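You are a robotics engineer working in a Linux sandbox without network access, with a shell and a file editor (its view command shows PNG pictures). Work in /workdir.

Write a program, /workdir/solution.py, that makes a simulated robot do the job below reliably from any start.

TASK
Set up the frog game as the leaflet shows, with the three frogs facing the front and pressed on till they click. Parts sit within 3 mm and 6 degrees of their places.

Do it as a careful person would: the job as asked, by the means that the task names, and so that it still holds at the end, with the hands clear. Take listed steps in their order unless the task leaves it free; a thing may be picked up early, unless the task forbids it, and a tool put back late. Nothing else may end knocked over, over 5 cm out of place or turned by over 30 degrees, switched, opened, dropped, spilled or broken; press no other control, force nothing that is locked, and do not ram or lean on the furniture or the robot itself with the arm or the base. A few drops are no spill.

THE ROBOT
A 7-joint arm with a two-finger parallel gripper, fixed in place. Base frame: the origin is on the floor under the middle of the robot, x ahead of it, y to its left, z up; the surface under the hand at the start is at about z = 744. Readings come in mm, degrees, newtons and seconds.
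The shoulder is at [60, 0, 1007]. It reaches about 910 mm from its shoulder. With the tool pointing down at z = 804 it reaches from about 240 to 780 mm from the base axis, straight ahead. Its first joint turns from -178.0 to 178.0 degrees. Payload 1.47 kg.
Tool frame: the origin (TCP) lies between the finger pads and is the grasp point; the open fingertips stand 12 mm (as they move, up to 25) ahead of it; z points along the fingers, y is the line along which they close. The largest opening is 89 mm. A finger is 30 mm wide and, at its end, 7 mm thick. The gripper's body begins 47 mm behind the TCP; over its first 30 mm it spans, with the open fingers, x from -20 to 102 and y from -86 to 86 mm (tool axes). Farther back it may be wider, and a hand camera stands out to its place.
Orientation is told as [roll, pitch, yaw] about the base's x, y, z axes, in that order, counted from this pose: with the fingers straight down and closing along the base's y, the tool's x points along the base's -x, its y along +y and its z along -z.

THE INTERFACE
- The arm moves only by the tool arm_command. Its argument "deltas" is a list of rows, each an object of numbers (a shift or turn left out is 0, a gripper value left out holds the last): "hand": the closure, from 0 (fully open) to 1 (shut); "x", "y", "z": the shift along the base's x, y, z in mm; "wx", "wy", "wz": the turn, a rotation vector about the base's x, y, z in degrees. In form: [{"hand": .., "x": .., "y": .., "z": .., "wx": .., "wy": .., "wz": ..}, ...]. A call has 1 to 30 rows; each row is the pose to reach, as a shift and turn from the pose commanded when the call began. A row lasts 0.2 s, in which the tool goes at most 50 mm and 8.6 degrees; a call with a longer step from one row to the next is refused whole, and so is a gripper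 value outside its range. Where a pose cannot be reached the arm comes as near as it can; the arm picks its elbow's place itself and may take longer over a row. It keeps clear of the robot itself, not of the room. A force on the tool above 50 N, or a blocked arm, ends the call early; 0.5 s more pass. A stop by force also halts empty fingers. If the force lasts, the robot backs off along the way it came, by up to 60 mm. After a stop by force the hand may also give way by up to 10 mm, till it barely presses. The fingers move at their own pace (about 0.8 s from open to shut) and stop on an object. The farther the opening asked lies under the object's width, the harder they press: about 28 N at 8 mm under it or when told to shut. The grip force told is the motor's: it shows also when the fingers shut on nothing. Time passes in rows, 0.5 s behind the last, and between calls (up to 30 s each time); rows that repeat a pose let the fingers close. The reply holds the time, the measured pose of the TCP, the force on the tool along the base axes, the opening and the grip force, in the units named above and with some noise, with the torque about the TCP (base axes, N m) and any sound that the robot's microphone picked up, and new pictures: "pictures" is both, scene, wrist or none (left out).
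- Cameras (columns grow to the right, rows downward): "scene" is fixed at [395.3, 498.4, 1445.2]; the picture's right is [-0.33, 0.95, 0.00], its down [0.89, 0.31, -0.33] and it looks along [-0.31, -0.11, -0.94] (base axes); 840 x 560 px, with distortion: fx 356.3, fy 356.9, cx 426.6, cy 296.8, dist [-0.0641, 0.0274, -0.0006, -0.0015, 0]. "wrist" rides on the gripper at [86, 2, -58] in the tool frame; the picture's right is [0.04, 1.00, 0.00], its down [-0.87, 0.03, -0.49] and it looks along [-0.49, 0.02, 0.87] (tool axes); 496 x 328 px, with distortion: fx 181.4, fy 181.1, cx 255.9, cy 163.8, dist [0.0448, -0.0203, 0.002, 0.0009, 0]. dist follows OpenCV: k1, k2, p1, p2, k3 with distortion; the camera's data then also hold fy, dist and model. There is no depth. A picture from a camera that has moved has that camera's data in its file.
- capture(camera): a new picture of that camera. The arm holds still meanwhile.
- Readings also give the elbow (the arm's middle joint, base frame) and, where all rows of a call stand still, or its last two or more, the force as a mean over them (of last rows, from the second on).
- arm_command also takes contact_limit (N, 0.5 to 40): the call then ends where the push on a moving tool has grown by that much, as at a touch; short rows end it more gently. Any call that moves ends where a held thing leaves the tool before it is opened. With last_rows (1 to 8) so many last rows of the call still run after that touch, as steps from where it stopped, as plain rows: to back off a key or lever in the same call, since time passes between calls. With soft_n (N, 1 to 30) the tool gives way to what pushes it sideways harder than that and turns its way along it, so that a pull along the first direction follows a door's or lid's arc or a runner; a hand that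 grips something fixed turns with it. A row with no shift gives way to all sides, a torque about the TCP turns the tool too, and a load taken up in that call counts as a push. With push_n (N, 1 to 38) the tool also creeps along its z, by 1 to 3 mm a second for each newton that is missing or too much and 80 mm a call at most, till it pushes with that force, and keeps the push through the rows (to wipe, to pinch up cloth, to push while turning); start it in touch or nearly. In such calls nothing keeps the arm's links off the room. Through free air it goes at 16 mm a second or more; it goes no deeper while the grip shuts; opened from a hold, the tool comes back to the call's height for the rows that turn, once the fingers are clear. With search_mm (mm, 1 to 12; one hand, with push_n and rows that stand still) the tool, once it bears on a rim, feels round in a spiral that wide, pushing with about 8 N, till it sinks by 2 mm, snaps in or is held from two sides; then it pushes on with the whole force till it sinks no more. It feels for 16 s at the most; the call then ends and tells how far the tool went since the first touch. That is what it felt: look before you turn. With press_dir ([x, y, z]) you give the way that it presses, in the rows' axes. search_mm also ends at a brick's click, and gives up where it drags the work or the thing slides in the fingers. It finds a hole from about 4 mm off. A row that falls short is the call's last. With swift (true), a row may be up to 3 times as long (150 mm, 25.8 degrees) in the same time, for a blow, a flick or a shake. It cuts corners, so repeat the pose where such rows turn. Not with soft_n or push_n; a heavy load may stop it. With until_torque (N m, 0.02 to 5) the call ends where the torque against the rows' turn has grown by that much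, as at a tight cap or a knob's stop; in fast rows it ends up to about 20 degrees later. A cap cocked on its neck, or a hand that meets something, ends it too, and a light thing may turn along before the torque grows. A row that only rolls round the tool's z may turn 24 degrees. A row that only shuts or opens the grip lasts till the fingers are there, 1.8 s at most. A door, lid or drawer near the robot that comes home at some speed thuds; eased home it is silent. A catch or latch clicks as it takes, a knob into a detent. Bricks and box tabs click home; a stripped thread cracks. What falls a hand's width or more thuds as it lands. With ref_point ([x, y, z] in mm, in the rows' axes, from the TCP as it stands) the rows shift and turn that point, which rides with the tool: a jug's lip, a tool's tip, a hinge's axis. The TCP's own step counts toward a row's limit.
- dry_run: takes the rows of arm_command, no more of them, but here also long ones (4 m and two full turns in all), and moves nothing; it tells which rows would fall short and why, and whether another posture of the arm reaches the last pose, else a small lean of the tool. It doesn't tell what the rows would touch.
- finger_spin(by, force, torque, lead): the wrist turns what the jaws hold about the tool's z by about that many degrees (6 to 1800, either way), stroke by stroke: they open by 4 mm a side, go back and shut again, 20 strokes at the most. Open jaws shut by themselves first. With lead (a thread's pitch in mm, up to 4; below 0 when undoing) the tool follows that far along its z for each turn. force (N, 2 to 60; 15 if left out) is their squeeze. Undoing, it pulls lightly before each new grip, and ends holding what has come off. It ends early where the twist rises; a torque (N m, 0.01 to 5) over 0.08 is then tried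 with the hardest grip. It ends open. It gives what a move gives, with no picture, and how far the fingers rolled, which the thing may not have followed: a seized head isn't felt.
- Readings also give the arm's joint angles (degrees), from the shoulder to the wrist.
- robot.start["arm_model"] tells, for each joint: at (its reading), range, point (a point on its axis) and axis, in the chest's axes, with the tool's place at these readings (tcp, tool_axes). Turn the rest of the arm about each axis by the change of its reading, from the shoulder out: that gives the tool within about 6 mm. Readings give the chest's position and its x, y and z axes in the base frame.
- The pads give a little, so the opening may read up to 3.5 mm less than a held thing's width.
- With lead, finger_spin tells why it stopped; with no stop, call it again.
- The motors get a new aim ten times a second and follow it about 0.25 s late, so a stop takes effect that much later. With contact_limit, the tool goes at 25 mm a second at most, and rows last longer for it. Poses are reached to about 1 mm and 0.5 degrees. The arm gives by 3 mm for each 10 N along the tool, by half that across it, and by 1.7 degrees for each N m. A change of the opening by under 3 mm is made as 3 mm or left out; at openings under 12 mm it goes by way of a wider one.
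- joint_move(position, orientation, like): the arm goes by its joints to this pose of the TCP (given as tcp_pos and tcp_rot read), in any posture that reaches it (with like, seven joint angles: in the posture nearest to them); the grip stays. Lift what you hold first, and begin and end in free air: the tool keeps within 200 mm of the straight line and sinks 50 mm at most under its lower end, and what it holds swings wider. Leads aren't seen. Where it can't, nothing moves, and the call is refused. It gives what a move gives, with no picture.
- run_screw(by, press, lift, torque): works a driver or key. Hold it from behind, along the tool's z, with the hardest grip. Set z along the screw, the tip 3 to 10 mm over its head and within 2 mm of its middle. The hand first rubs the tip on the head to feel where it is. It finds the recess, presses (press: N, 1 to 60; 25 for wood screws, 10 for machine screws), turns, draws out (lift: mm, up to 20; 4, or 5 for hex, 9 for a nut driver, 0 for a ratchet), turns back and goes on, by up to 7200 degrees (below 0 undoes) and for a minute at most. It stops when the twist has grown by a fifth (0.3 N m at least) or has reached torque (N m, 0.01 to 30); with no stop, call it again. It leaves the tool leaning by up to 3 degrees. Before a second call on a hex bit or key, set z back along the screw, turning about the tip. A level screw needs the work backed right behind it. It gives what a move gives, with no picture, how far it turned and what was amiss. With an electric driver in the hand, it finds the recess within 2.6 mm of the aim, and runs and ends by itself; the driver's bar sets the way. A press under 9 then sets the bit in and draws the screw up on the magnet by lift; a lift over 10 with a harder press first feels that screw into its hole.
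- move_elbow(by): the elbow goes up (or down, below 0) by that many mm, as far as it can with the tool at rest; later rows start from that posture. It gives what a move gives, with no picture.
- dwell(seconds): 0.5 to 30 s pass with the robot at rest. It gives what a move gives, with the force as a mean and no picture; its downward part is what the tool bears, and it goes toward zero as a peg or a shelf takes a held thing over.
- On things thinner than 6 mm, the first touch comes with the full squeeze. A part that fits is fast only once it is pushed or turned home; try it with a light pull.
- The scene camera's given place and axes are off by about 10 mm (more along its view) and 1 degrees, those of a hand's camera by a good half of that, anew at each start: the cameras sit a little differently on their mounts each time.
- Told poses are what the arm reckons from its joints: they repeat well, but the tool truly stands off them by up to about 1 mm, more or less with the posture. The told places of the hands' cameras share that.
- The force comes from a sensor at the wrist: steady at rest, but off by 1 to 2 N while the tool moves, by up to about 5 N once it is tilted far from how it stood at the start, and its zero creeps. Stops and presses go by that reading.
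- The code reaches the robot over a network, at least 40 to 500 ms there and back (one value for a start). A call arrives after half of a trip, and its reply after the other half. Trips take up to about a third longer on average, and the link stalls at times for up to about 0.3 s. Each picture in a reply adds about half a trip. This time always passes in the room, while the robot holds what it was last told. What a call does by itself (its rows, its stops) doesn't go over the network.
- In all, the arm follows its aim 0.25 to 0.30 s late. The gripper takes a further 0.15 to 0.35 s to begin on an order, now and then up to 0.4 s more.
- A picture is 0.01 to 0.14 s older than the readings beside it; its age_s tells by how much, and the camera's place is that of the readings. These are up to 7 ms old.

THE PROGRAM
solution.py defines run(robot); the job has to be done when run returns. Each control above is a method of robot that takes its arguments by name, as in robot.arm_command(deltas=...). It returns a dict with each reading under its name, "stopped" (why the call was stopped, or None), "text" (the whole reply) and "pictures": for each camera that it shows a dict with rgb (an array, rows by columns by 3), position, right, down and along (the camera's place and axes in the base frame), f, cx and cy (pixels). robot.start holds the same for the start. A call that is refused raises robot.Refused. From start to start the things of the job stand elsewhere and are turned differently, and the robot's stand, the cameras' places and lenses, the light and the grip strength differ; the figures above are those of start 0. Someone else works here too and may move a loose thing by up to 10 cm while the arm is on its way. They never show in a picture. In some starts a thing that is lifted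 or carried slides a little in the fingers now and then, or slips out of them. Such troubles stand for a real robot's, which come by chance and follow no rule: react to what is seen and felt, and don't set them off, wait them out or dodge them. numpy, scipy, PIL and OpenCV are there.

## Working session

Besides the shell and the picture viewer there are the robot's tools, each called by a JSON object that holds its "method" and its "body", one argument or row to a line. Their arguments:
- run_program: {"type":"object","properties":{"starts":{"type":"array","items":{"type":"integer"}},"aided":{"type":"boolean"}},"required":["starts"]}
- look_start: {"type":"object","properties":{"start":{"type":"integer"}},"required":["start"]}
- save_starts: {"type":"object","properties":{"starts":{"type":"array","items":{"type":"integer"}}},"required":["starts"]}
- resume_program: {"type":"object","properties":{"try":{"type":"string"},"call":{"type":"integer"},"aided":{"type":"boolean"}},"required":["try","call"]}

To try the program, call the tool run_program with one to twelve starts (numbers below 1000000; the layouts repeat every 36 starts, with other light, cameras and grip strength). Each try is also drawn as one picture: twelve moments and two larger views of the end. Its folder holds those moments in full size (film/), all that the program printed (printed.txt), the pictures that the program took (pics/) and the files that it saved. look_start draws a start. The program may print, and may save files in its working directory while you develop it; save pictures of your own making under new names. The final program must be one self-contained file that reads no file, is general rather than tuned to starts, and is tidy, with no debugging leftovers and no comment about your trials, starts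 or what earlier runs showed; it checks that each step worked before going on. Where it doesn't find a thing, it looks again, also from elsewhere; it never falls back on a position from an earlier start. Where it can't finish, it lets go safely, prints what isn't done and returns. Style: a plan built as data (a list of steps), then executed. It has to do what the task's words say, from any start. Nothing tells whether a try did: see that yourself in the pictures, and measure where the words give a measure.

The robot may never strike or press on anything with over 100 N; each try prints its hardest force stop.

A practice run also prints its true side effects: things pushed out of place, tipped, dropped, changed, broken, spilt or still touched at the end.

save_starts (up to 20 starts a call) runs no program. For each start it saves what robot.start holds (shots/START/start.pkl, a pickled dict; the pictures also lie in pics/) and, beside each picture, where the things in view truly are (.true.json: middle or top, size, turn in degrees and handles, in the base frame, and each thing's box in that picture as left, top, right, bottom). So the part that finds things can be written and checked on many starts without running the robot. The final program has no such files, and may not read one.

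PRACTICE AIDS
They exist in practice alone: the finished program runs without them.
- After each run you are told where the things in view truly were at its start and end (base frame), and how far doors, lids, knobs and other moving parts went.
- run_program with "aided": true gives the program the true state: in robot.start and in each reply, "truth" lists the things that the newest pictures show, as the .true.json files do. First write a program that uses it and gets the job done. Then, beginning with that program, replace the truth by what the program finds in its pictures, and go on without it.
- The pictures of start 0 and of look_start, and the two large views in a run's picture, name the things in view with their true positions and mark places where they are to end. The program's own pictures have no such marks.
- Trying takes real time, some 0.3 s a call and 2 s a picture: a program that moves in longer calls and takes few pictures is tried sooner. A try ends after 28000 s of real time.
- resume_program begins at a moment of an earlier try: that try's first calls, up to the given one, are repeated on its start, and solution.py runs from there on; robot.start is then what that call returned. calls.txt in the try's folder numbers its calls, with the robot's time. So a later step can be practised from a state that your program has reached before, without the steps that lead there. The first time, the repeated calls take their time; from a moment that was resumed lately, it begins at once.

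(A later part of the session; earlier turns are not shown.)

```bash
cd /workdir && cat src/60_planner.py
```

```text
# ---------------------------------------------------------------- ways, viewpoints and grips

HEADROOM = 68  # the hand travels at least this high, over any loose part


@dataclass(eq=False)
class Grip:
    pose: np.ndarray          # of the tool, in the part's frame
    width: float
    gap: float                # the opening with which the fingers come and go
    cost: float
    scoop: np.ndarray = None  # where the tool starts if it has to tip the part up first

    def on(self, place):
        """Where the open hand goes for a part in that place."""
        return place @ (self.pose if self.scoop is None or place[2, 2] > 0.9 else self.scoop)


def grips(shape, floors, makeshift=False):
    """The best grip from each direction that keeps the fingertips over some floors, given as (up, height of the origin).

    Makeshift grips may also be slanted, shallow or off to one side.
    """
    found, bulk = [], np.vstack([shape.points] + [box(*shape.blocks[0])] * bool(shape.holder))
    for face, angle in itertools.product(shape.faces, range(-180, 180, 15)):
        axis, width, middle = face.axis, face.width, np.vstack(face.patches).mean(0)
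        across = turn(axis, angle) @ unit(np.cross(np.eye(3)[np.abs(axis).argmin()], axis))
        along = np.cross(across, axis)
        if any(along @ up > -0.3 or abs(axis @ up) > 0.3 + makeshift for up, _ in floors):
            continue
        tips = middle + patch((-16, 16, 17), (-16, 30, 47), 0)[:, :2] @ [across, along]

        def beside(points, half_width, behind, ahead):
            offsets = points - tips[:, None]
            return (np.abs(offsets @ across) < half_width) & (offsets @ along > behind) & (offsets @ along < ahead)

        cover = np.prod([beside(points, 13.5, -35, -0.5).mean(1) for points in face.patches], axis=0) ** (1 / len(face.patches))
        cover -= 0.003 * np.abs((tips - middle) @ across) + 0.001 * np.abs((tips - middle) @ along - 12)
        cover[beside(bulk[np.abs((bulk - middle) @ axis) > width / 2 + 0.8], 18, -100, 2).any(1)] = 0
        cover[beside(bulk, 30, -200, -62).any(1)] = 0
        for up, height in floors:
            corner = max(12.5 * abs(across @ up), 15.5 * abs(across @ up) + 3 * along @ up) + (width / 2 + 12) * abs(axis @ up)
            cover[tips @ up + height - corner < 2.5] = 0
        leanings = (0 * along, across, -across, -along)[:1 + 3 * makeshift] * int(cover.max() > 0.25)
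        for i in {np.where(cover > 0.25, cover + 0.04 * tips @ leaning, -np.inf).argmax() for leaning in leanings}:
            tool = pose(tips[i] - along * fingertip(width - 2), np.transpose([across, axis, along]))
            found += [Grip(tool @ pose(rot=rot), width, width + spare, face.cost + 2 * (1 - cover[i]) + 6 / spare) for rot in EITHER_WAY for spare in (14, 7)]
    return found


def brims(shape):
    """Frames on a flat part's top edge, with z pointing out and y to either side."""
    x, z, slope = shape.brim
    return [pose((x, 0, z), turn(Y, -slope) @ rot) for rot in EITHER_WAY]


def scoops(shape):
    """Grips for a flat part whose top edge stands over a ledge: one finger goes under it at a slant and tips it up."""
    width, gap, depth, slant = shape.faces[0].width, 36, 15, 33
    tools = [pose((fingertip(gap) - depth) * Z, DOWN @ rot) for rot in EITHER_WAY]
    under = pose(-width / 2 * Y, turn(X, -slant)) @ pose((gap / 2 - 2.5) * Y)
    return [Grip(brim @ tool, width, gap, 3, brim @ under @ tool) for brim in brims(shape) for tool in tools]


@dataclass
class Transfer:
    """One pick and place."""
    source: np.ndarray
    grip: Grip
    destination: np.ndarray
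    final: bool
    cost: float

    def __lt__(self, other):
        return self.cost < other.cost


class Planner:
    def __init__(self, start):
        self.kinematics = Kinematics(start)
        self.floor = ROUGH_TABLE + 90
        self.scene = None

    def room(self, tools, joints, blocks, apart_from=(), held=None):
        """For each tool pose, how far the hand, the forearm and a held part stay from the things and from the floor."""
        pivots = self.kinematics.forward(joints)[1]
        forearm = pivots[:, 5:6] + (pivots[:, 3:4] - pivots[:, 5:6]) * np.array([[0], [0.25], [0.5]])
        parts = [solids(tools, blocks), (forearm, np.broadcast_to(np.eye(3), forearm.shape + (3,)), np.full(forearm.shape, 55.0))]
        parts += [solids(pose(-sag * Z) @ tools @ held.pose, held.shape.blocks) for sag in (0, 12)] if held else []
        moving = tuple(np.concatenate(column, axis=1) for column in zip(*parts))
        lowest = (moving[0][..., 2] - (np.abs(moving[1][..., 2, :]) * moving[2]).sum(-1)).min(1)
        return clearance(moving, self.scene.obstacles(*apart_from)) if self.scene else np.full(len(tools), 30), lowest - self.floor

    def check(self, tools, blocks, held=None):
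        """Joint angles, clearance and height for each tool pose; the clearance is far below zero where it is out of reach."""
        tools = np.array(tools)
        joints, reached = self.kinematics.solve(tools)
        room, height = self.room(tools, joints, blocks, held=held)
        return joints, np.where(reached, room, -99), height

    def exits(self, tool, posture, rise, blocks, held):
        """Ways from a pose, up to a corner and straight on into free air, as (length, corner, last pose, its joint angles)."""
        inward, corner = unit((self.kinematics.shoulder - tool[:3, 3]) * (1, 1, 0)), shifted(tool, rise * Z)
        needed = np.clip(self.check([tool], blocks, held)[1][0] - 0.5, -20, 8) - rise / 20
        ways = [between(tool, corner, 25, 90) + between(corner, shifted(corner, up * Z + back), 25, 90)
                for up in (0, 40, 90, 150, 220) for back in (0 * Z, 90 * inward, -70 * inward, -60 * tool[:3, 2])]
        results = (np.split(column, np.cumsum([len(way) for way in ways])) for column in self.check(np.concatenate(ways), blocks, held))
        return [(apart(tool, way[-1])[0], corner, way[-1], joints[-1]) for way, joints, room, height in zip(ways, *results)
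                if room.min() > needed and room[-1] > 18 and height[-1] > HEADROOM + 2 and np.abs(joints - posture)[:, 6].max() < 180]

    def route(self, start, joints_now, end, blocks, held):
        """The waypoints of a clear way out into free air and across by the joints, and those of the approach to the end."""
        (joints_then,), (reached,) = self.kinematics.solve([end])
        outs, ins = [(-1, start, start, joints_now)], []
        for rise in (0, 30, 60) * int(reached):
            outs += self.exits(start, joints_now, rise, blocks, held)
            ins += self.exits(end, joints_then, rise, blocks, held)
            for (_, *out, a), (_, corner, last, b) in sorted(itertools.product(outs, ins), key=lambda pair: pair[0][0] + pair[1][0]):
                joints = np.linspace(a, b, int(np.abs((b - a) / (1.5, 1.5, 3, 2, 5, 4, 7)).max()) + 2)
                tools = self.kinematics.forward(joints)[0]
                room, height = self.room(tools, joints, blocks, held=held)
                if room.min() > 16 and height.min() > HEADROOM:
                    return [*out, out[-1], *tools[2:-2:2], last], [corner, end]
        raise NoWay("there is no clear way")

    def camera_pose(self, eye, azimuth, roll, tilt):
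        """The tool pose that puts the hand camera at a point; without roll the camera is on the far side of the hand."""
        rot = turn(Z, azimuth + 180 + roll) @ turn(Y, tilt) @ DOWN
        return pose(eye - rot @ CAMERA, rot)

    def vantage(self, thing, joints_now, earlier, blocks):
        """A nearby tool pose with a clear view of a thing, from another side than the earlier views."""
        point, radius = thing.centre, thing.shape.radius
        azimuth, tools, distances = heading(point - self.kinematics.shoulder), [], []
        for roll, tilt, farther in itertools.product(range(-150, 151, 30), (-15, 5, 25, 45, 60), (0, 60, 130)):
            tool = self.camera_pose(point, azimuth, roll, tilt)
            tools.append(shifted(tool, tool[:3, :3] @ GAZE * -(150 + 0.6 * radius + farther)))
            distances.append(farther)
        joints, room, height = self.check(tools, blocks)
        costs = np.abs(joints - joints_now).max(1) / 120 + np.array(distances) / 80 + awkwardness(joints)
        costs[(room < 22) | (height < HEADROOM + 3)] = np.inf
        spread = disc(*point[:2], 0.8 * radius, point[2], 8)
        for i in np.flatnonzero(np.isfinite(costs)):
            eye = apply(tools[i], CAMERA)
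            costs[i] += 4 * hidden(eye, spread, self.scene.obstacles(thing)).mean()
            costs[i] -= 4 * min([np.linalg.norm(unit(eye - point) - unit(view.eye - point)) for view in earlier] + [0.75])
        if np.isinf(costs.min()):
            raise NoWay("there is no place to look from")
        return tools[costs.argmin()]

    def costs(self, thing, places, choices):
        """What each grip costs with the thing in each place: infinite where the hand can't come, go and lift."""
        out = np.full((len(places), len(choices)), np.inf)
        for column, grip in enumerate(choices):
            tools = np.array([grip.on(place) for place in places])
            blocks = hand_blocks(grip.gap, grip.width - 2 if grip.scoop is None else grip.gap)
            ways = np.array([[shifted(tool, shift) for shift in (0, -22 * tool[:3, 2], -45 * tool[:3, 2], 20 * Z, 45 * Z)] for tool in tools])
            joints, reached = self.kinematics.solve(ways.reshape(-1, 4, 4))
            fine = reached.reshape(-1, 5).all(1)
            if fine.any():
                joints = joints.reshape(-1, 5, 7)[fine]
                room, height = (column.reshape(-1, 5).min(1) for column in self.room(
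                    ways[fine].reshape(-1, 4, 4), joints.reshape(-1, 7), blocks, [thing]))
                lean = np.degrees(np.arccos(np.clip(-tools[fine, 2, 2], -1, 1)))
                cost = (lean / 50) ** 2 + 0.5 * (lean > 5) + 2 / np.maximum(room, 0.5) + awkwardness(joints[:, 0])
                out[fine, column] = np.where((room > 1) & (height > 1), cost, np.inf)
        return out

    def free_spots(self, thing, count):
        """Places on the table with room around them, in easy reach and not far from the thing."""
        scene = self.scene
        points = scene.grid[::5, ::5][scene.inset[::5, ::5] > 45 + thing.shape.radius]
        reach = np.linalg.norm((points - self.kinematics.shoulder)[:, :2], axis=1)
        probes = solids(np.array([pose(point) for point in points]), np.array([[(0, 0, 0), (0, 0, 10.0)]]))
        worth = clearance(probes, scene.obstacles(thing), 80 + thing.shape.radius)
        worth = np.where(worth > thing.shape.radius + 20, worth, -np.inf)
        worth -= np.maximum(np.abs(reach - 520) - 110, 0) + 0.08 * np.linalg.norm(points - thing.centre, axis=1)
        while count and np.isfinite(worth.max()):
            spot, count = points[worth.argmax()], count - 1
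            worth[np.linalg.norm(points - spot, axis=1) < 110] = -np.inf
            yield spot

    def ledges(self, thing):
        """Free poses in which a flat part lies on a holder or the base, with its top edge standing over the side."""
        shape = thing.shape
        brim = max(brims(shape), key=lambda frame: (thing.pose @ frame)[2, 1])
        for platform, yaw, aside in itertools.product(self.scene.platforms, np.arange(0, 360, 22.5), range(-125, 126, 25)):
            x, y, top = platform.shape.blocks[0, 1]
            surface = patch((-x, x, 60), (-y, y, 60), 0) @ turn(Z, yaw)
            rim = surface[np.abs(surface[:, 0] - aside) < 16, 1].min(initial=999) - 13 - shape.radius / 20
            place = platform.pose @ pose(rot=turn(Z, yaw)) @ pose((aside, rim, top + shape.faces[0].width / 2), turn(X, 90)) @ inverse(brim)
            if (platform.is_under(apply(place, shape.centre) + disc(0, 0, 4 + shape.radius / 16)).all()
                    and clearance(solids(place[None], shape.blocks), self.scene.obstacles(thing, platform))[0] > 8):
                yield place

    def stops(self, thing):
        """Poses in which a part can be set down for a new grip."""
        shape, up = thing.shape, thing.pose[2, :3]
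        if not shape.holder:
            stances = [rest for rest in shape.resting() if rest[2, :3] @ (Z + up) > 0.93 + up[2]]
            return [pose(spot, turn(Z, yaw)) @ stance for spot in self.free_spots(thing, 3) for stance in stances for yaw in range(0, 360, 30)]
        berths = [slot for i, slot in enumerate(self.scene.slots_for(shape)) if i in shape.berths and self.scene.vacant(slot)]
        return [slot @ pose(rot=rot) for slot in berths for rot in EITHER_WAY] + (list(self.ledges(thing)) if up[2] < 0.9 else [])

    def cheapest(self, thing, goals, choices, stops):
        """The first move of the cheapest way to one of the goals with these grips and stops."""
        if not choices:
            return Transfer(None, None, None, False, np.inf)
        sources = thing.shape.alike(thing.pose)
        first, taking = np.split(self.costs(thing, sources + goals + stops, choices), [len(sources)])
        giving = np.where(np.outer([place[2, 2] < 0.9 for place in goals + stops], [grip.scoop is not None for grip in choices]), np.inf, taking)
        giving[:len(goals)] += [10 * (1 + grip.pose[2, 2]) + 100 * abs(grip.pose[2, 1]) for grip in choices]
        handling = np.array([grip.cost for grip in choices]) + 1
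        to_go = np.r_[np.zeros(len(goals)), np.full(len(stops), np.inf)]
        for _ in range(3):
            by_grip = handling + (giving + to_go[:, None]).min(0)
            to_go[len(goals):] = (taking + by_grip).min(1)[len(goals):]
        source, grip = np.unravel_index((first + by_grip).argmin(), first.shape)
        end = (giving[:, grip] + to_go).argmin()
        return Transfer(sources[source], choices[grip], (goals + stops)[end], end < len(goals), first[source, grip] + by_grip[grip])

    def floor_of(self, thing):
        """Which way is up for a part, and how high its origin is over what it lies on."""
        lowest = apply(thing.pose, thing.shape.points)[:, 2].min()
        return thing.pose[2, :3], thing.pose[2, 3] - np.clip(lowest + 2, self.scene.table, self.scene.ground(thing.centre))

    def transfer(self, thing, goal, may_regrip=True):
        """The next move of a part: straight to the goal, else by way of a new grip, else with makeshift grips."""
        shape = thing.shape
        lying, upright = self.floor_of(thing), (Z, 0 if shape.holder else shape.raised)
        for regrip, makeshift, good_enough in ((False, False, 6), (True, False, np.inf), (True, True, np.inf))[:1 + 2 * may_regrip]:
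            choices = grips(shape, [lying, upright], makeshift)
            if regrip and thing.pose[2, 2] < 0.98:
                choices += grips(shape, [lying], makeshift) + grips(shape, [upright]) + (scoops(shape) if shape.holder and thing.pose[2, 2] < 0.9 else [])
            best = self.cheapest(thing, shape.alike(goal), choices, self.stops(thing) if regrip else [])
            if best.cost < good_enough:
                break
        return best

    def aside(self, thing):
        """The move that sets a small part down on a free spot, lying as it does now."""
        up, height = self.floor_of(thing)
        goals = [pose(spot + height * Z, turn(Z, yaw) @ thing.pose[:3, :3]) for spot in self.free_spots(thing, 2) for yaw in range(0, 360, 45)]
        return self.cheapest(thing, goals, grips(thing.shape, [(up, height)], True), [])

    def slides(self, thing):
        """Level shifts that take a part away from other things, the most useful first; one that stands on edge should go sideways."""
        scene, shape, floor = self.scene, thing.shape, thing.pose[2, 3] - self.floor_of(thing)[1]
        centres, axes, halves = scene.obstacles(thing)
        higher = centres[:, 2] + (np.abs(axes[:, 2]) * halves).sum(1) > floor + 4
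        found = []
        for yaw, length in itertools.product(range(0, 360, 20), (25, 45 + shape.radius / 3)):
            shift = length * turn(Z, yaw)[:, 0]
            places, end = np.array([shifted(thing.pose, share * shift) for share in np.linspace(0, 1, 7)]), thing.centre + shift
            room = clearance(solids(places, shape.blocks), (centres[higher], axes[higher], halves[higher]), 60.0)
            around = end + disc(0, 0, 0.7 * shape.radius + 10)
            if room.min() > min(room[0], 2) - 2 and scene.on_map(scene.inset, around[None]).min() > 15 and scene.ground(around).min() > floor - 4:
                reach = np.linalg.norm((end - self.kinematics.shoulder)[:2])
                found.append((room[-1] - max(abs(reach - 520) - 110, 0) + bool(shape.holder) * abs(shift @ thing.pose[:3, 1]), shift))
        return [shift for _, shift in sorted(found, key=lambda pair: -pair[0])]

    def stroke(self, thing):
        """A pose in which the shut fingertips lie on a part, and a shift by which they can draw it into the open."""
        spot, points = apply(thing.pose, thing.shape.faces[0].patches[0].mean(0)), apply(thing.pose, thing.shape.points)
        spot[2] = points[np.linalg.norm((points - spot)[:, :2], axis=1) < 24, 2].max(initial=spot[2] + 5)
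        rots = [turn(Z, side) @ turn(Y, lean) @ turn(Z, roll) @ DOWN
                for lean, sides in ((0, [0]), (20, range(0, 360, 60)), (40, range(0, 360, 45))) for side in sides for roll in range(0, 360, 45)]
        touches = [Grip(pose(rot=rot) @ pose(-fingertip(0) * Z), 2, 0, 0) for rot in rots]
        for shift in self.slides(thing)[:6]:
            costs = self.costs(thing, [pose(spot + share * shift) for share in (0, 0.5, 1)], touches).sum(0)
            if np.isfinite(costs.min()):
                return touches[costs.argmin()].on(pose(spot)), shift
        raise Trouble(f"the fingers can't get at the {thing.shape.name}")


def awkwardness(joints):
    """A cost for an elbow near the camera mast, a stretched arm, a straight wrist and joints near their ends."""
    return (np.maximum((joints[:, [0, 3, 5]] - (88, 45, 30)) / (12, -25, -20), 0) ** 2).sum(1) + ((joints[:, [4, 6]] / 158) ** 8).sum(1)
```

```bash
cd /workdir && cat src/70_game.py src/80_plan.py src/90_run.py
```

```text
# ---------------------------------------------------------------- looking and handling

class Game:
    """The robot at work on the game."""

    def __init__(self, robot):
        self.robot, self.arm, self.planner = robot, Arm(robot), Planner(robot.start)
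        self.mount = np.eye(4)  # how the hand camera sits against its told pose
        self.scene = None
        self.part = None        # the part that was picked up last
        self.held = None        # how it sits in the tool frame, while it is in the fingers
        self.origin = None      # the transfer with which it was picked up
        self.reaches = Counter()  # how often the hand has gone for each part without getting hold of it
        self.surveys = 0

    def look(self):
        view = View(self.robot.capture(camera="wrist")["pictures"]["wrist"], self.arm.pose, self.arm.gap, self.mount)
        if self.scene:
            self.scene.study(view)
        return view

    def go(self, target, gap=None):
        """Travels to a pose; near other things it feels its way."""
        gaps = self.arm.gap, self.arm.gap if gap is None else gap
        way, approach = self.planner.route(self.arm.aim, self.arm.joints, target, hand_blocks(max(gaps), min(gaps)), self.held)
        may_droop = self.held and self.held.shape.holder and self.origin.source[2, 2] < 0.9
        self.arm.move(way, gap=gap, **({"contact_limit": 12} if may_droop else {}))
        if not self.held:
            self.unwind()
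        if apart(self.arm.aim, target)[0] > 3:
            self.arm.move(approach, contact_limit=7)

    def unwind(self):
        """Brings the elbow back on top if it has wandered off to one side, and there is room for that."""
        (posture,), (reached,) = self.planner.kinematics.solve([self.arm.aim])
        if reached and abs(self.arm.joints[2]) > 40:
            joints = np.linspace(self.arm.joints, posture, 12)
            room, height = self.planner.room(self.planner.kinematics.forward(joints)[0], joints, hand_blocks(self.arm.gap))
            if room.min() > 25 and height.min() > HEADROOM:
                self.arm.take_posture(posture)

    def tour(self, stations):
        """Pictures from those of the camera's (azimuth, distance, height, tilt) stations that can be reached."""
        for azimuth, distance, height, tilt in stations:
            eye = self.planner.kinematics.shoulder * (1, 1, 0) + turn(Z, azimuth) @ (distance, 0, ROUGH_TABLE + height)
            with suppress(NoWay):
                self.go(self.planner.camera_pose(eye, azimuth, 0, tilt), OPEN)
                yield self.look()

    def inspect(self, thing, count, earlier=()):
        """Makes up a number of close pictures of a thing from different sides."""
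        views = list(earlier)
        while len(views) < count:
            self.go(self.planner.vantage(thing, self.arm.joints, views, hand_blocks(self.arm.gap)))
            views.append(self.look())
        return views

    def get_bearings(self):
        """Finds the base, calibrates the camera on it and surveys the table."""
        shoulder, overview = self.planner.kinematics.shoulder, []
        azimuths = sorted(range(-95, 130, 35), key=lambda azimuth: abs(azimuth - heading(self.arm.pose[:3, 3] - shoulder)))
        for view in self.tour((azimuth, distance, 400, tilt) for distance, tilt in ((500, 20), (560, 30)) for azimuth in azimuths):
            overview.append(view)
            views = [view]
            base, scale, mount, agreement = calibrate(views, find_base(view, ROUGH_TABLE + DECK), 0.96, np.eye(4))
            for roll, tilt, distance in ((0, 30, 260), (65, 10, 230), (140, 30, 240), (0, 0, 220), (-65, 40, 250), (-140, 10, 230)):
                if agreement < 0.55:
                    break
                tool = self.planner.camera_pose(base[:3, 3], heading(base[:3, 3] - shoulder), roll, tilt)
                with suppress(NoWay):
                    self.go(tool @ pose(-distance * GAZE))
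                    views.append(self.look())
                    base, scale, mount, agreement = calibrate(views, base, scale, mount)
            if agreement > 0.55 and len(views) > 3:
                self.mount, views = mount, overview[:-1] + views
                for earlier in views:
                    earlier.camera = earlier.told @ mount
                views += self.circuit(base)
                self.planner.scene = self.scene = Scene(base, scale, views)
                self.planner.floor = self.scene.table
                return self.scene.take_stock(views)
        raise Trouble("the game's base is not to be seen")

    def circuit(self, base):
        """Pictures of the table around the base, from other stations each time."""
        middle, rise = heading(base[:3, 3] - self.planner.kinematics.shoulder) + 11 * np.sin(2 * self.surveys), 25 * (self.surveys % 3)
        self.surveys += 1
        return list(self.tour([(middle + side, 490, 290 + rise, 5) for side in (35, 10, -15, -40, -65)]
                              + [(middle + side, 660, 300 + rise, 22) for side in (-58, -38, -18, 5, 35)]))

    def survey(self, *lost):
        views = self.circuit(self.scene.base.pose) + self.inspect(self.scene.base, 3)
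        self.scene.things = self.scene.others(*lost)
        self.scene.track_base(views)
        self.scene.take_stock(views)

    def locate(self, thing, views=(), credit=0):
        """Looks closely at a loose part from two sides, and follows it if it has moved. `credit` speaks for its known pose."""
        for _ in range(3):
            expected = thing.centre
            views = self.inspect(thing, 2, views)
            if self.scene.base.is_under(expected):
                self.scene.track_base(views)
            self.scene.follow_up(thing, views, credit)
            if np.linalg.norm(thing.centre - expected) < 40:
                return
            views, credit = (), 0

    def pick(self, thing, transfer):
        """Takes a last look, grips the part and lifts it clear."""
        grip, name = transfer.grip, thing.shape.name
        if np.isinf(transfer.cost):
            raise Trouble(f"the fingers can't get at the {name}")
        tool = grip.on(transfer.source)
        self.reaches[thing] += 1
        self.go(tool @ pose(-45 * Z), grip.gap)
        seen, rating = self.scene.refit(thing, [self.look()])
        if rating < 0.2 or np.linalg.norm(seen.centre - thing.centre) > 3.5:
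            raise Trouble(f"the {name} has moved")
        self.arm.move([tool], within=(0.9, 0.6), contact_limit=4)
        if grip.scoop is not None:
            tool = shifted(tool, 24 * Z + 4 * tool[:3, 2] * (1, 1, 0))
            self.arm.follow([tool], pace=5)
        self.arm.set_gap(grip.width - 12)
        gap = self.arm.gap
        if abs(gap - grip.width) > 4.5:
            self.release(grip.gap)
            raise Trouble(f"the fingers did not get hold of the {name}")
        self.scene.forget(thing)
        del self.reaches[thing]
        self.part, self.held, self.origin = thing, Thing(thing.shape, inverse(grip.pose)), transfer
        self.arm.move([shifted(tool, (2 * thing.shape.raised + 20) * Z)], contact_limit=9)
        if abs(self.arm.gap - gap) > 3:
            raise Trouble(f"the {name} has slid in the fingers")

    def check_hold(self, view):
        """Sees how the part sits in the fingers by now. Tells whether that is clear."""
        shape, tool, pads = self.held.shape, view.tool, pose(15 * Z)
        part = Thing(shape, tool @ self.held.pose)
        sighting = Sighting(shape, part.centre, [view], self.scene.things)
        stiffness = in_axes_of(tool, GRIPPED)
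        seen, agreement = sighting.fit(part, False, stiffness, 2)
        if agreement < 0.5:
            poses = (shifted(tool @ pads @ pose(rot=turn(Y, angle)) @ inverse(pads) @ self.held.pose, -sag * Z)
                     for sag in (0, 7, 14, 21) for angle in (-32, -16, 0, 16, 32))
            fits = [sighting.fit(Thing(shape, where), False, stiffness, 6) for where in poses]
            seen, agreement = max((fit for fit in fits if fit[1] > agreement + 0.17), default=(seen, agreement),
                                  key=lambda fit: fit[1] - sum(apart(fit[0].pose, part.pose)) / 150)
        if agreement > 0.5 and (np.linalg.norm(seen.centre - part.centre) > 2 or apart(seen.pose, part.pose)[1] > 1 + 50 / shape.radius):
            self.held.pose = inverse(tool) @ seen.pose
        return agreement > 0.4

    def feel_hold(self, place):
        """Stands the held part on its tabs beside the slots, to feel how far it hangs from the fingers."""
        arm = self.arm
        stands = [place @ pose((0, aside, TAB * self.scene.scale)) for aside in (-7, 7)]
        stand = stands[self.planner.check([where @ inverse(self.held.pose) for where in stands], hand_blocks(arm.gap))[1].argmax()]
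        tool = stand @ inverse(self.held.pose)
        arm.move([shifted(tool, 20 * Z)], contact_limit=5)
        if not arm.follow([shifted(tool, -10 * Z)], pace=3, contact_limit=4):
            raise Trouble(f"the {self.held.shape.name} does not touch down")
        tool = shifted(tool, (arm.pose - tool)[2, 3] * Z)
        self.held.pose = inverse(tool) @ stand
        arm.move([shifted(tool, 5 * Z)])

    def put(self, place, travel=None):
        """Lowers the held part into a place, feeling for the opening if need be, and lets go."""
        arm, shape = self.arm, self.held.shape
        tabbed = bool(shape.holder) and place[2, 2] > 0.9
        travel = travel or TAB * tabbed
        for _ in range(4):
            hover = shifted(place @ inverse(self.held.pose), (travel + 30) * Z)
            self.go(hover)
            view = self.look()
            if not self.check_hold(view) and travel and not tabbed:
                raise Trouble(f"the {shape.name} has shifted in the fingers")
            if self.scene.base.is_under(place[:3, 3]):
                place = self.scene.track_base([view], Thing(shape, view.tool @ self.held.pose)) @ place
            if np.any(np.greater(apart(hover, shifted(place @ inverse(self.held.pose), (travel + 30) * Z)), (8, 6))):
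                continue
            if tabbed:
                self.feel_hold(place)
            tool = place @ inverse(self.held.pose)
            if travel:
                arm.move([shifted(tool, (travel + 5) * Z)], within=(0.6, 0.4), contact_limit=5)
            arm.follow([shifted(tool, -4 * Z)], pace=2.5, contact_limit=3.5)
            if SLACK < (arm.pose - tool)[2, 3] < travel - 4:
                arm.follow([shifted(tool, -4 * Z)], pace=2.5, contact_limit=5)
            if travel and (arm.pose - tool)[2, 3] > SLACK:
                arm.follow([arm.aim], rest=2, push_n=8, search_mm=6, press_dir=[0, 0, -1])
            if not travel or (arm.pose - tool)[2, 3] < SLACK:
                return self.let_go(place)
            arm.follow([shifted(tool, ((arm.pose - tool)[2, 3] + 1) * Z)], pace=4)
            arm.move([shifted(tool, (travel + 20) * Z)], contact_limit=9)
        raise Trouble(f"the {shape.name} does not go in")

    def let_go(self, place):
        self.part.pose, self.held = place, None
        self.scene.things.append(self.part)
        self.release(self.origin.grip.gap)

    def release(self, gap):
        """Eases the fingers off, opens them and draws them back."""
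        self.arm.set_gap(self.arm.gap + 3)
        self.arm.set_gap(gap)
        back = between(self.arm.aim, self.arm.aim @ pose(-45 * Z), 12, 90)
        self.arm.follow(itertools.compress(back, self.planner.kinematics.solve(back)[1]), contact_limit=10)

    def reach_for(self, thing, choices):
        """Brings the open fingers round a part that is in its place, with the handiest of some grips, and returns that."""
        costs = self.planner.costs(thing, [thing.pose], choices)[0] + [grip.cost for grip in choices]
        if np.isinf(costs.min()):
            raise Trouble(f"the fingers can't get at the {thing.shape.name}")
        grip = choices[costs.argmin()]
        tool = thing.pose @ grip.pose
        self.go(tool @ pose(-45 * Z), grip.gap)
        self.arm.follow([tool], contact_limit=4)
        if apart(self.arm.pose, tool)[0] > SLACK:
            raise Trouble(f"the fingers don't go over the {thing.shape.name}")
        return grip

    def press(self, frog):
        """Holds a frog by its body, with the fingertips on its hind legs, and bears down till it clicks."""
        arm, shape = self.arm, frog.shape
        if arm.clicked_at(frog.centre):
            return
        width = 0.65 * shape.faces[0].width
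        tcp = (0, 2, shape.saddle + 2 + fingertip(width))
        grip = self.reach_for(frog, [Grip(pose(tcp, turn(Z, yaw) @ DOWN), width, width + 14, 0) for yaw in (90, -90)])
        arm.set_gap(0)
        tool, unloaded = frog.pose @ grip.pose, arm.force[2]
        for _ in range(18):
            if arm.clicked_at(frog.centre) or arm.force[2] - unloaded > 38:
                break
            if arm.follow([shifted(arm.aim, arm.force * (0.6, 0.6, 0) - 3 * Z)], rest=2):
                break
        arm.follow([shifted(tool, (arm.pose - tool)[2, 3] * Z)], pace=8)
        self.release(grip.gap)
        if not arm.clicked_at(frog.centre):
            raise Trouble(f"the {shape.name} did not click")

    def level(self, wheel):
        """Closes the fingers on the wheel's vanes to set them as the leaflet shows.

        The axle tends to roll in its notches, so it is left leaning against one of their walls.
        """
        choices = grips(replace(wheel.shape, faces=wheel.shape.faces[:1]), [(Z, (wheel.centre - self.scene.base.centre)[2])])
        for side in (1, -1, 1, -1):
            leaning = twist(side * np.array([0, -1.5, 0, 2.5, 0, 0]))
            grip = self.reach_for(wheel, [replace(grip, pose=leaning @ grip.pose, gap=grip.width + 14) for grip in choices])
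            self.arm.set_gap(grip.width - 3)
            self.release(grip.gap)
            seen, _ = self.scene.refit(wheel, self.inspect(wheel, 2, [self.look()]))
            if abs(wrap(4 * rotvec((inverse(wheel.pose) @ seen.pose)[:3, :3])[0])) / 4 < 5.5:
                return

    def make_room(self, thing):
        """Sets one of a part's nearest neighbours aside, or else draws the part into the open."""
        distances = {other: np.linalg.norm(other.centre - thing.centre) for other in self.scene.loose(*self.scene.shapes.values())}
        for other in sorted(distances, key=distances.get)[1:]:
            if distances[other] < 75 + thing.shape.radius and not other.shape.holder and np.isfinite(self.planner.aside(other).cost):
                self.locate(other)
                transfer = self.planner.aside(other)
                self.pick(other, transfer)
                self.put(transfer.destination)
                return self.locate(other)
        self.draw_out(thing)

    def draw_out(self, thing):
        """Lays the shut fingertips lightly on a part and slides it along, following it down if it sinks."""
        arm = self.arm
        tool, shift = self.planner.stroke(thing)
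        del self.reaches[thing]
        self.go(shifted(tool, 25 * Z), 0)
        for share in (0, 0.25, 0.5, 0.75):
            arm.follow([shifted(arm.aim, (-20 if share else -45) * Z)], pace=3, contact_limit=2.5)
            level = shifted(tool, share * shift + ((arm.pose - tool)[2, 3] - 2) * Z)
            if arm.follow([level, shifted(level, shift / 4), shifted(level, shift / 4 + 4 * Z)], contact_limit=10):
                break
        arm.follow([shifted(arm.aim, (tool[2, 3] + 30 - arm.aim[2, 3]) * Z)], contact_limit=10)

    def bring(self, step):
        """Takes the handiest of the step's parts to its place, setting it down for a new grip where needed."""
        shape = self.scene.shapes[step.shape]
        if shape in self.scene.missing():
            self.survey()
        if self.scene.claim(step):
            return
        if not self.scene.loose(shape):
            raise Trouble(f"no {shape.name} is to be seen")
        in_the_way = {thing: bool(self.scene.base.is_under(thing.centre)) for thing in self.scene.loose(shape)}
        thing = min(in_the_way, key=lambda part: self.planner.transfer(part, self.scene.goal(step), in_the_way[part]).cost - 100 * in_the_way[part])
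        self.locate(thing)
        for _ in range(5):
            transfer = self.planner.transfer(thing, self.scene.goal(step))
            if np.isinf(transfer.cost) or self.reaches[thing] > 1:
                self.make_room(thing)
                self.locate(thing)
                continue
            self.pick(thing, transfer)
            self.put(transfer.destination, step.travel * transfer.final)
            self.locate(thing, [self.look()], credit=0.15 * transfer.final)
            if self.scene.claim(step):
                return
        raise Trouble(f"the {shape.name} does not come to sit in its place")

    def perform(self, step):
        if not self.scene.claim(step):
            self.bring(step)
        if step.finish:
            step.finish(self, self.scene.placed[step])

    def recover(self, trouble):
        """Frees the hand after a mishap: a part goes back where it came from, and one that has slipped out is looked for."""
        arm = self.arm
        if not self.held:
            return self.release(arm.gap + 3)
        if not isinstance(trouble, Dropped):
            with suppress(Dropped):
                return self.put_back()
        last = arm.pose @ self.held.pose
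        self.let_go(shifted(last, (self.scene.ground(last[:3, 3]) + self.part.shape.raised - last[2, 3]) * Z))
        self.survey(self.part)

    def put_back(self):
        """Returns the held part to where it came from or, failing that, sets it down right below."""
        try:
            self.put(self.origin.source)
        except Dropped:
            raise
        except Trouble:
            self.arm.follow([shifted(self.arm.aim, (self.scene.table - self.arm.aim[2, 3]) * Z)], contact_limit=4)
            self.let_go(self.arm.pose @ self.held.pose)

    def review(self):
        """Looks over the game from three sides, and closely at doubtful parts. Returns the steps whose parts have left their places."""
        scene, undone = self.scene, []
        views = self.inspect(scene.base, 3)
        scene.track_base(views)
        for step, thing in list(scene.placed.items()):
            covered = hidden(thing.centre + 300 * Z, thing.centre[None], scene.obstacles(thing))[0]
            if not covered and not self.arm.clicked_at(thing.centre) and scene.refit(thing, views)[1] < 0.3:
                del scene.placed[step]
                with suppress(Trouble):
                    self.locate(thing, credit=0.15)
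                undone += [] if scene.claim(step) else [step]
        return undone

    def withdraw(self):
        """Takes the hand high above the table."""
        azimuth = heading(self.arm.pose[:3, 3] - self.planner.kinematics.shoulder)
        next(self.tour((azimuth + side, 480, 400, 10) for side in (0, -25, 25, -50, 50)), None)


# ---------------------------------------------------------------- the plan

@dataclass(eq=False)
class Step:
    stage: int             # its number on the leaflet; within a stage the order is free
    title: str
    shape: Shape
    place: np.ndarray      # on the base
    travel: float          # how far the part slides down into its place
    finish: object = None  # what is done to the part once it is there


PLAN = [
    Step(2, "green frog on the left", SMALL_FROG, pose((*PEGS[0], 0)), 10, Game.press),
    Step(2, "green frog on the right", SMALL_FROG, pose((*PEGS[2], 0)), 10, Game.press),
    Step(2, "gold frog in the middle", LARGE_FROG, pose((*PEGS[1], 0)), 10, Game.press),
    Step(3, "paddle wheel in its cradle", WHEEL, pose((0, -40, 26.5)), 12, Game.level),
    Step(4, "arch on the left", ARCH, pose((-75, -25, 0)), TAB),
    Step(4, "arch on the right", ARCH, pose((75, -25, 0)), TAB),
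    Step(5, "lower gold ring on the left post", GOLD_RING, pose((*POSTS[0], 0)), 36),
    Step(5, "lower silver ring on the right post", SILVER_RING, pose((*POSTS[1], 0)), 36),
    Step(5, "upper gold ring on the left post", GOLD_RING, pose((*POSTS[0], 10)), 26),
    Step(5, "upper silver ring on the right post", SILVER_RING, pose((*POSTS[1], 10)), 26),
    Step(6, "back board", BACK_BOARD, pose((0, 102, 0)), TAB),
    Step(7, "side board on the left", SIDE_BOARD, pose((-146, 10, 0), turn(Z, 90)), TAB),
    Step(7, "side board on the right", SIDE_BOARD, pose((146, 10, 0), turn(Z, 90)), TAB),
]

ATTEMPTS = 4


def attempt(game, step):
    """Tries a step a few times. Tells whether it is done."""
    for _ in range(ATTEMPTS):
        try:
            game.perform(step)
            return True
        except Trouble as trouble:
            print(f"{step.title}: {trouble}")
            with suppress(Trouble):
                game.recover(trouble)
    return False


def execute(game, plan):
    """Works through the steps, coming back to a failed one before the next stage or layer. Returns those that are not done."""
    undone = []
    for _, steps in itertools.groupby(plan, lambda step: (step.stage, step.place[2, 3])):
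        failed = [step for step in steps if not attempt(game, step)]
        undone += [step for step in failed if not attempt(game, step)]
    return undone


def run(robot):
    game, undone = Game(robot), PLAN
    try:
        game.get_bearings()
        undone = execute(game, PLAN)
        undone += execute(game, game.review())
    except Trouble as trouble:
        print(trouble)
    with suppress(Trouble):
        game.withdraw()
    print("Not done: " + ", ".join(step.title for step in undone) if undone else "The game is set up.")
```

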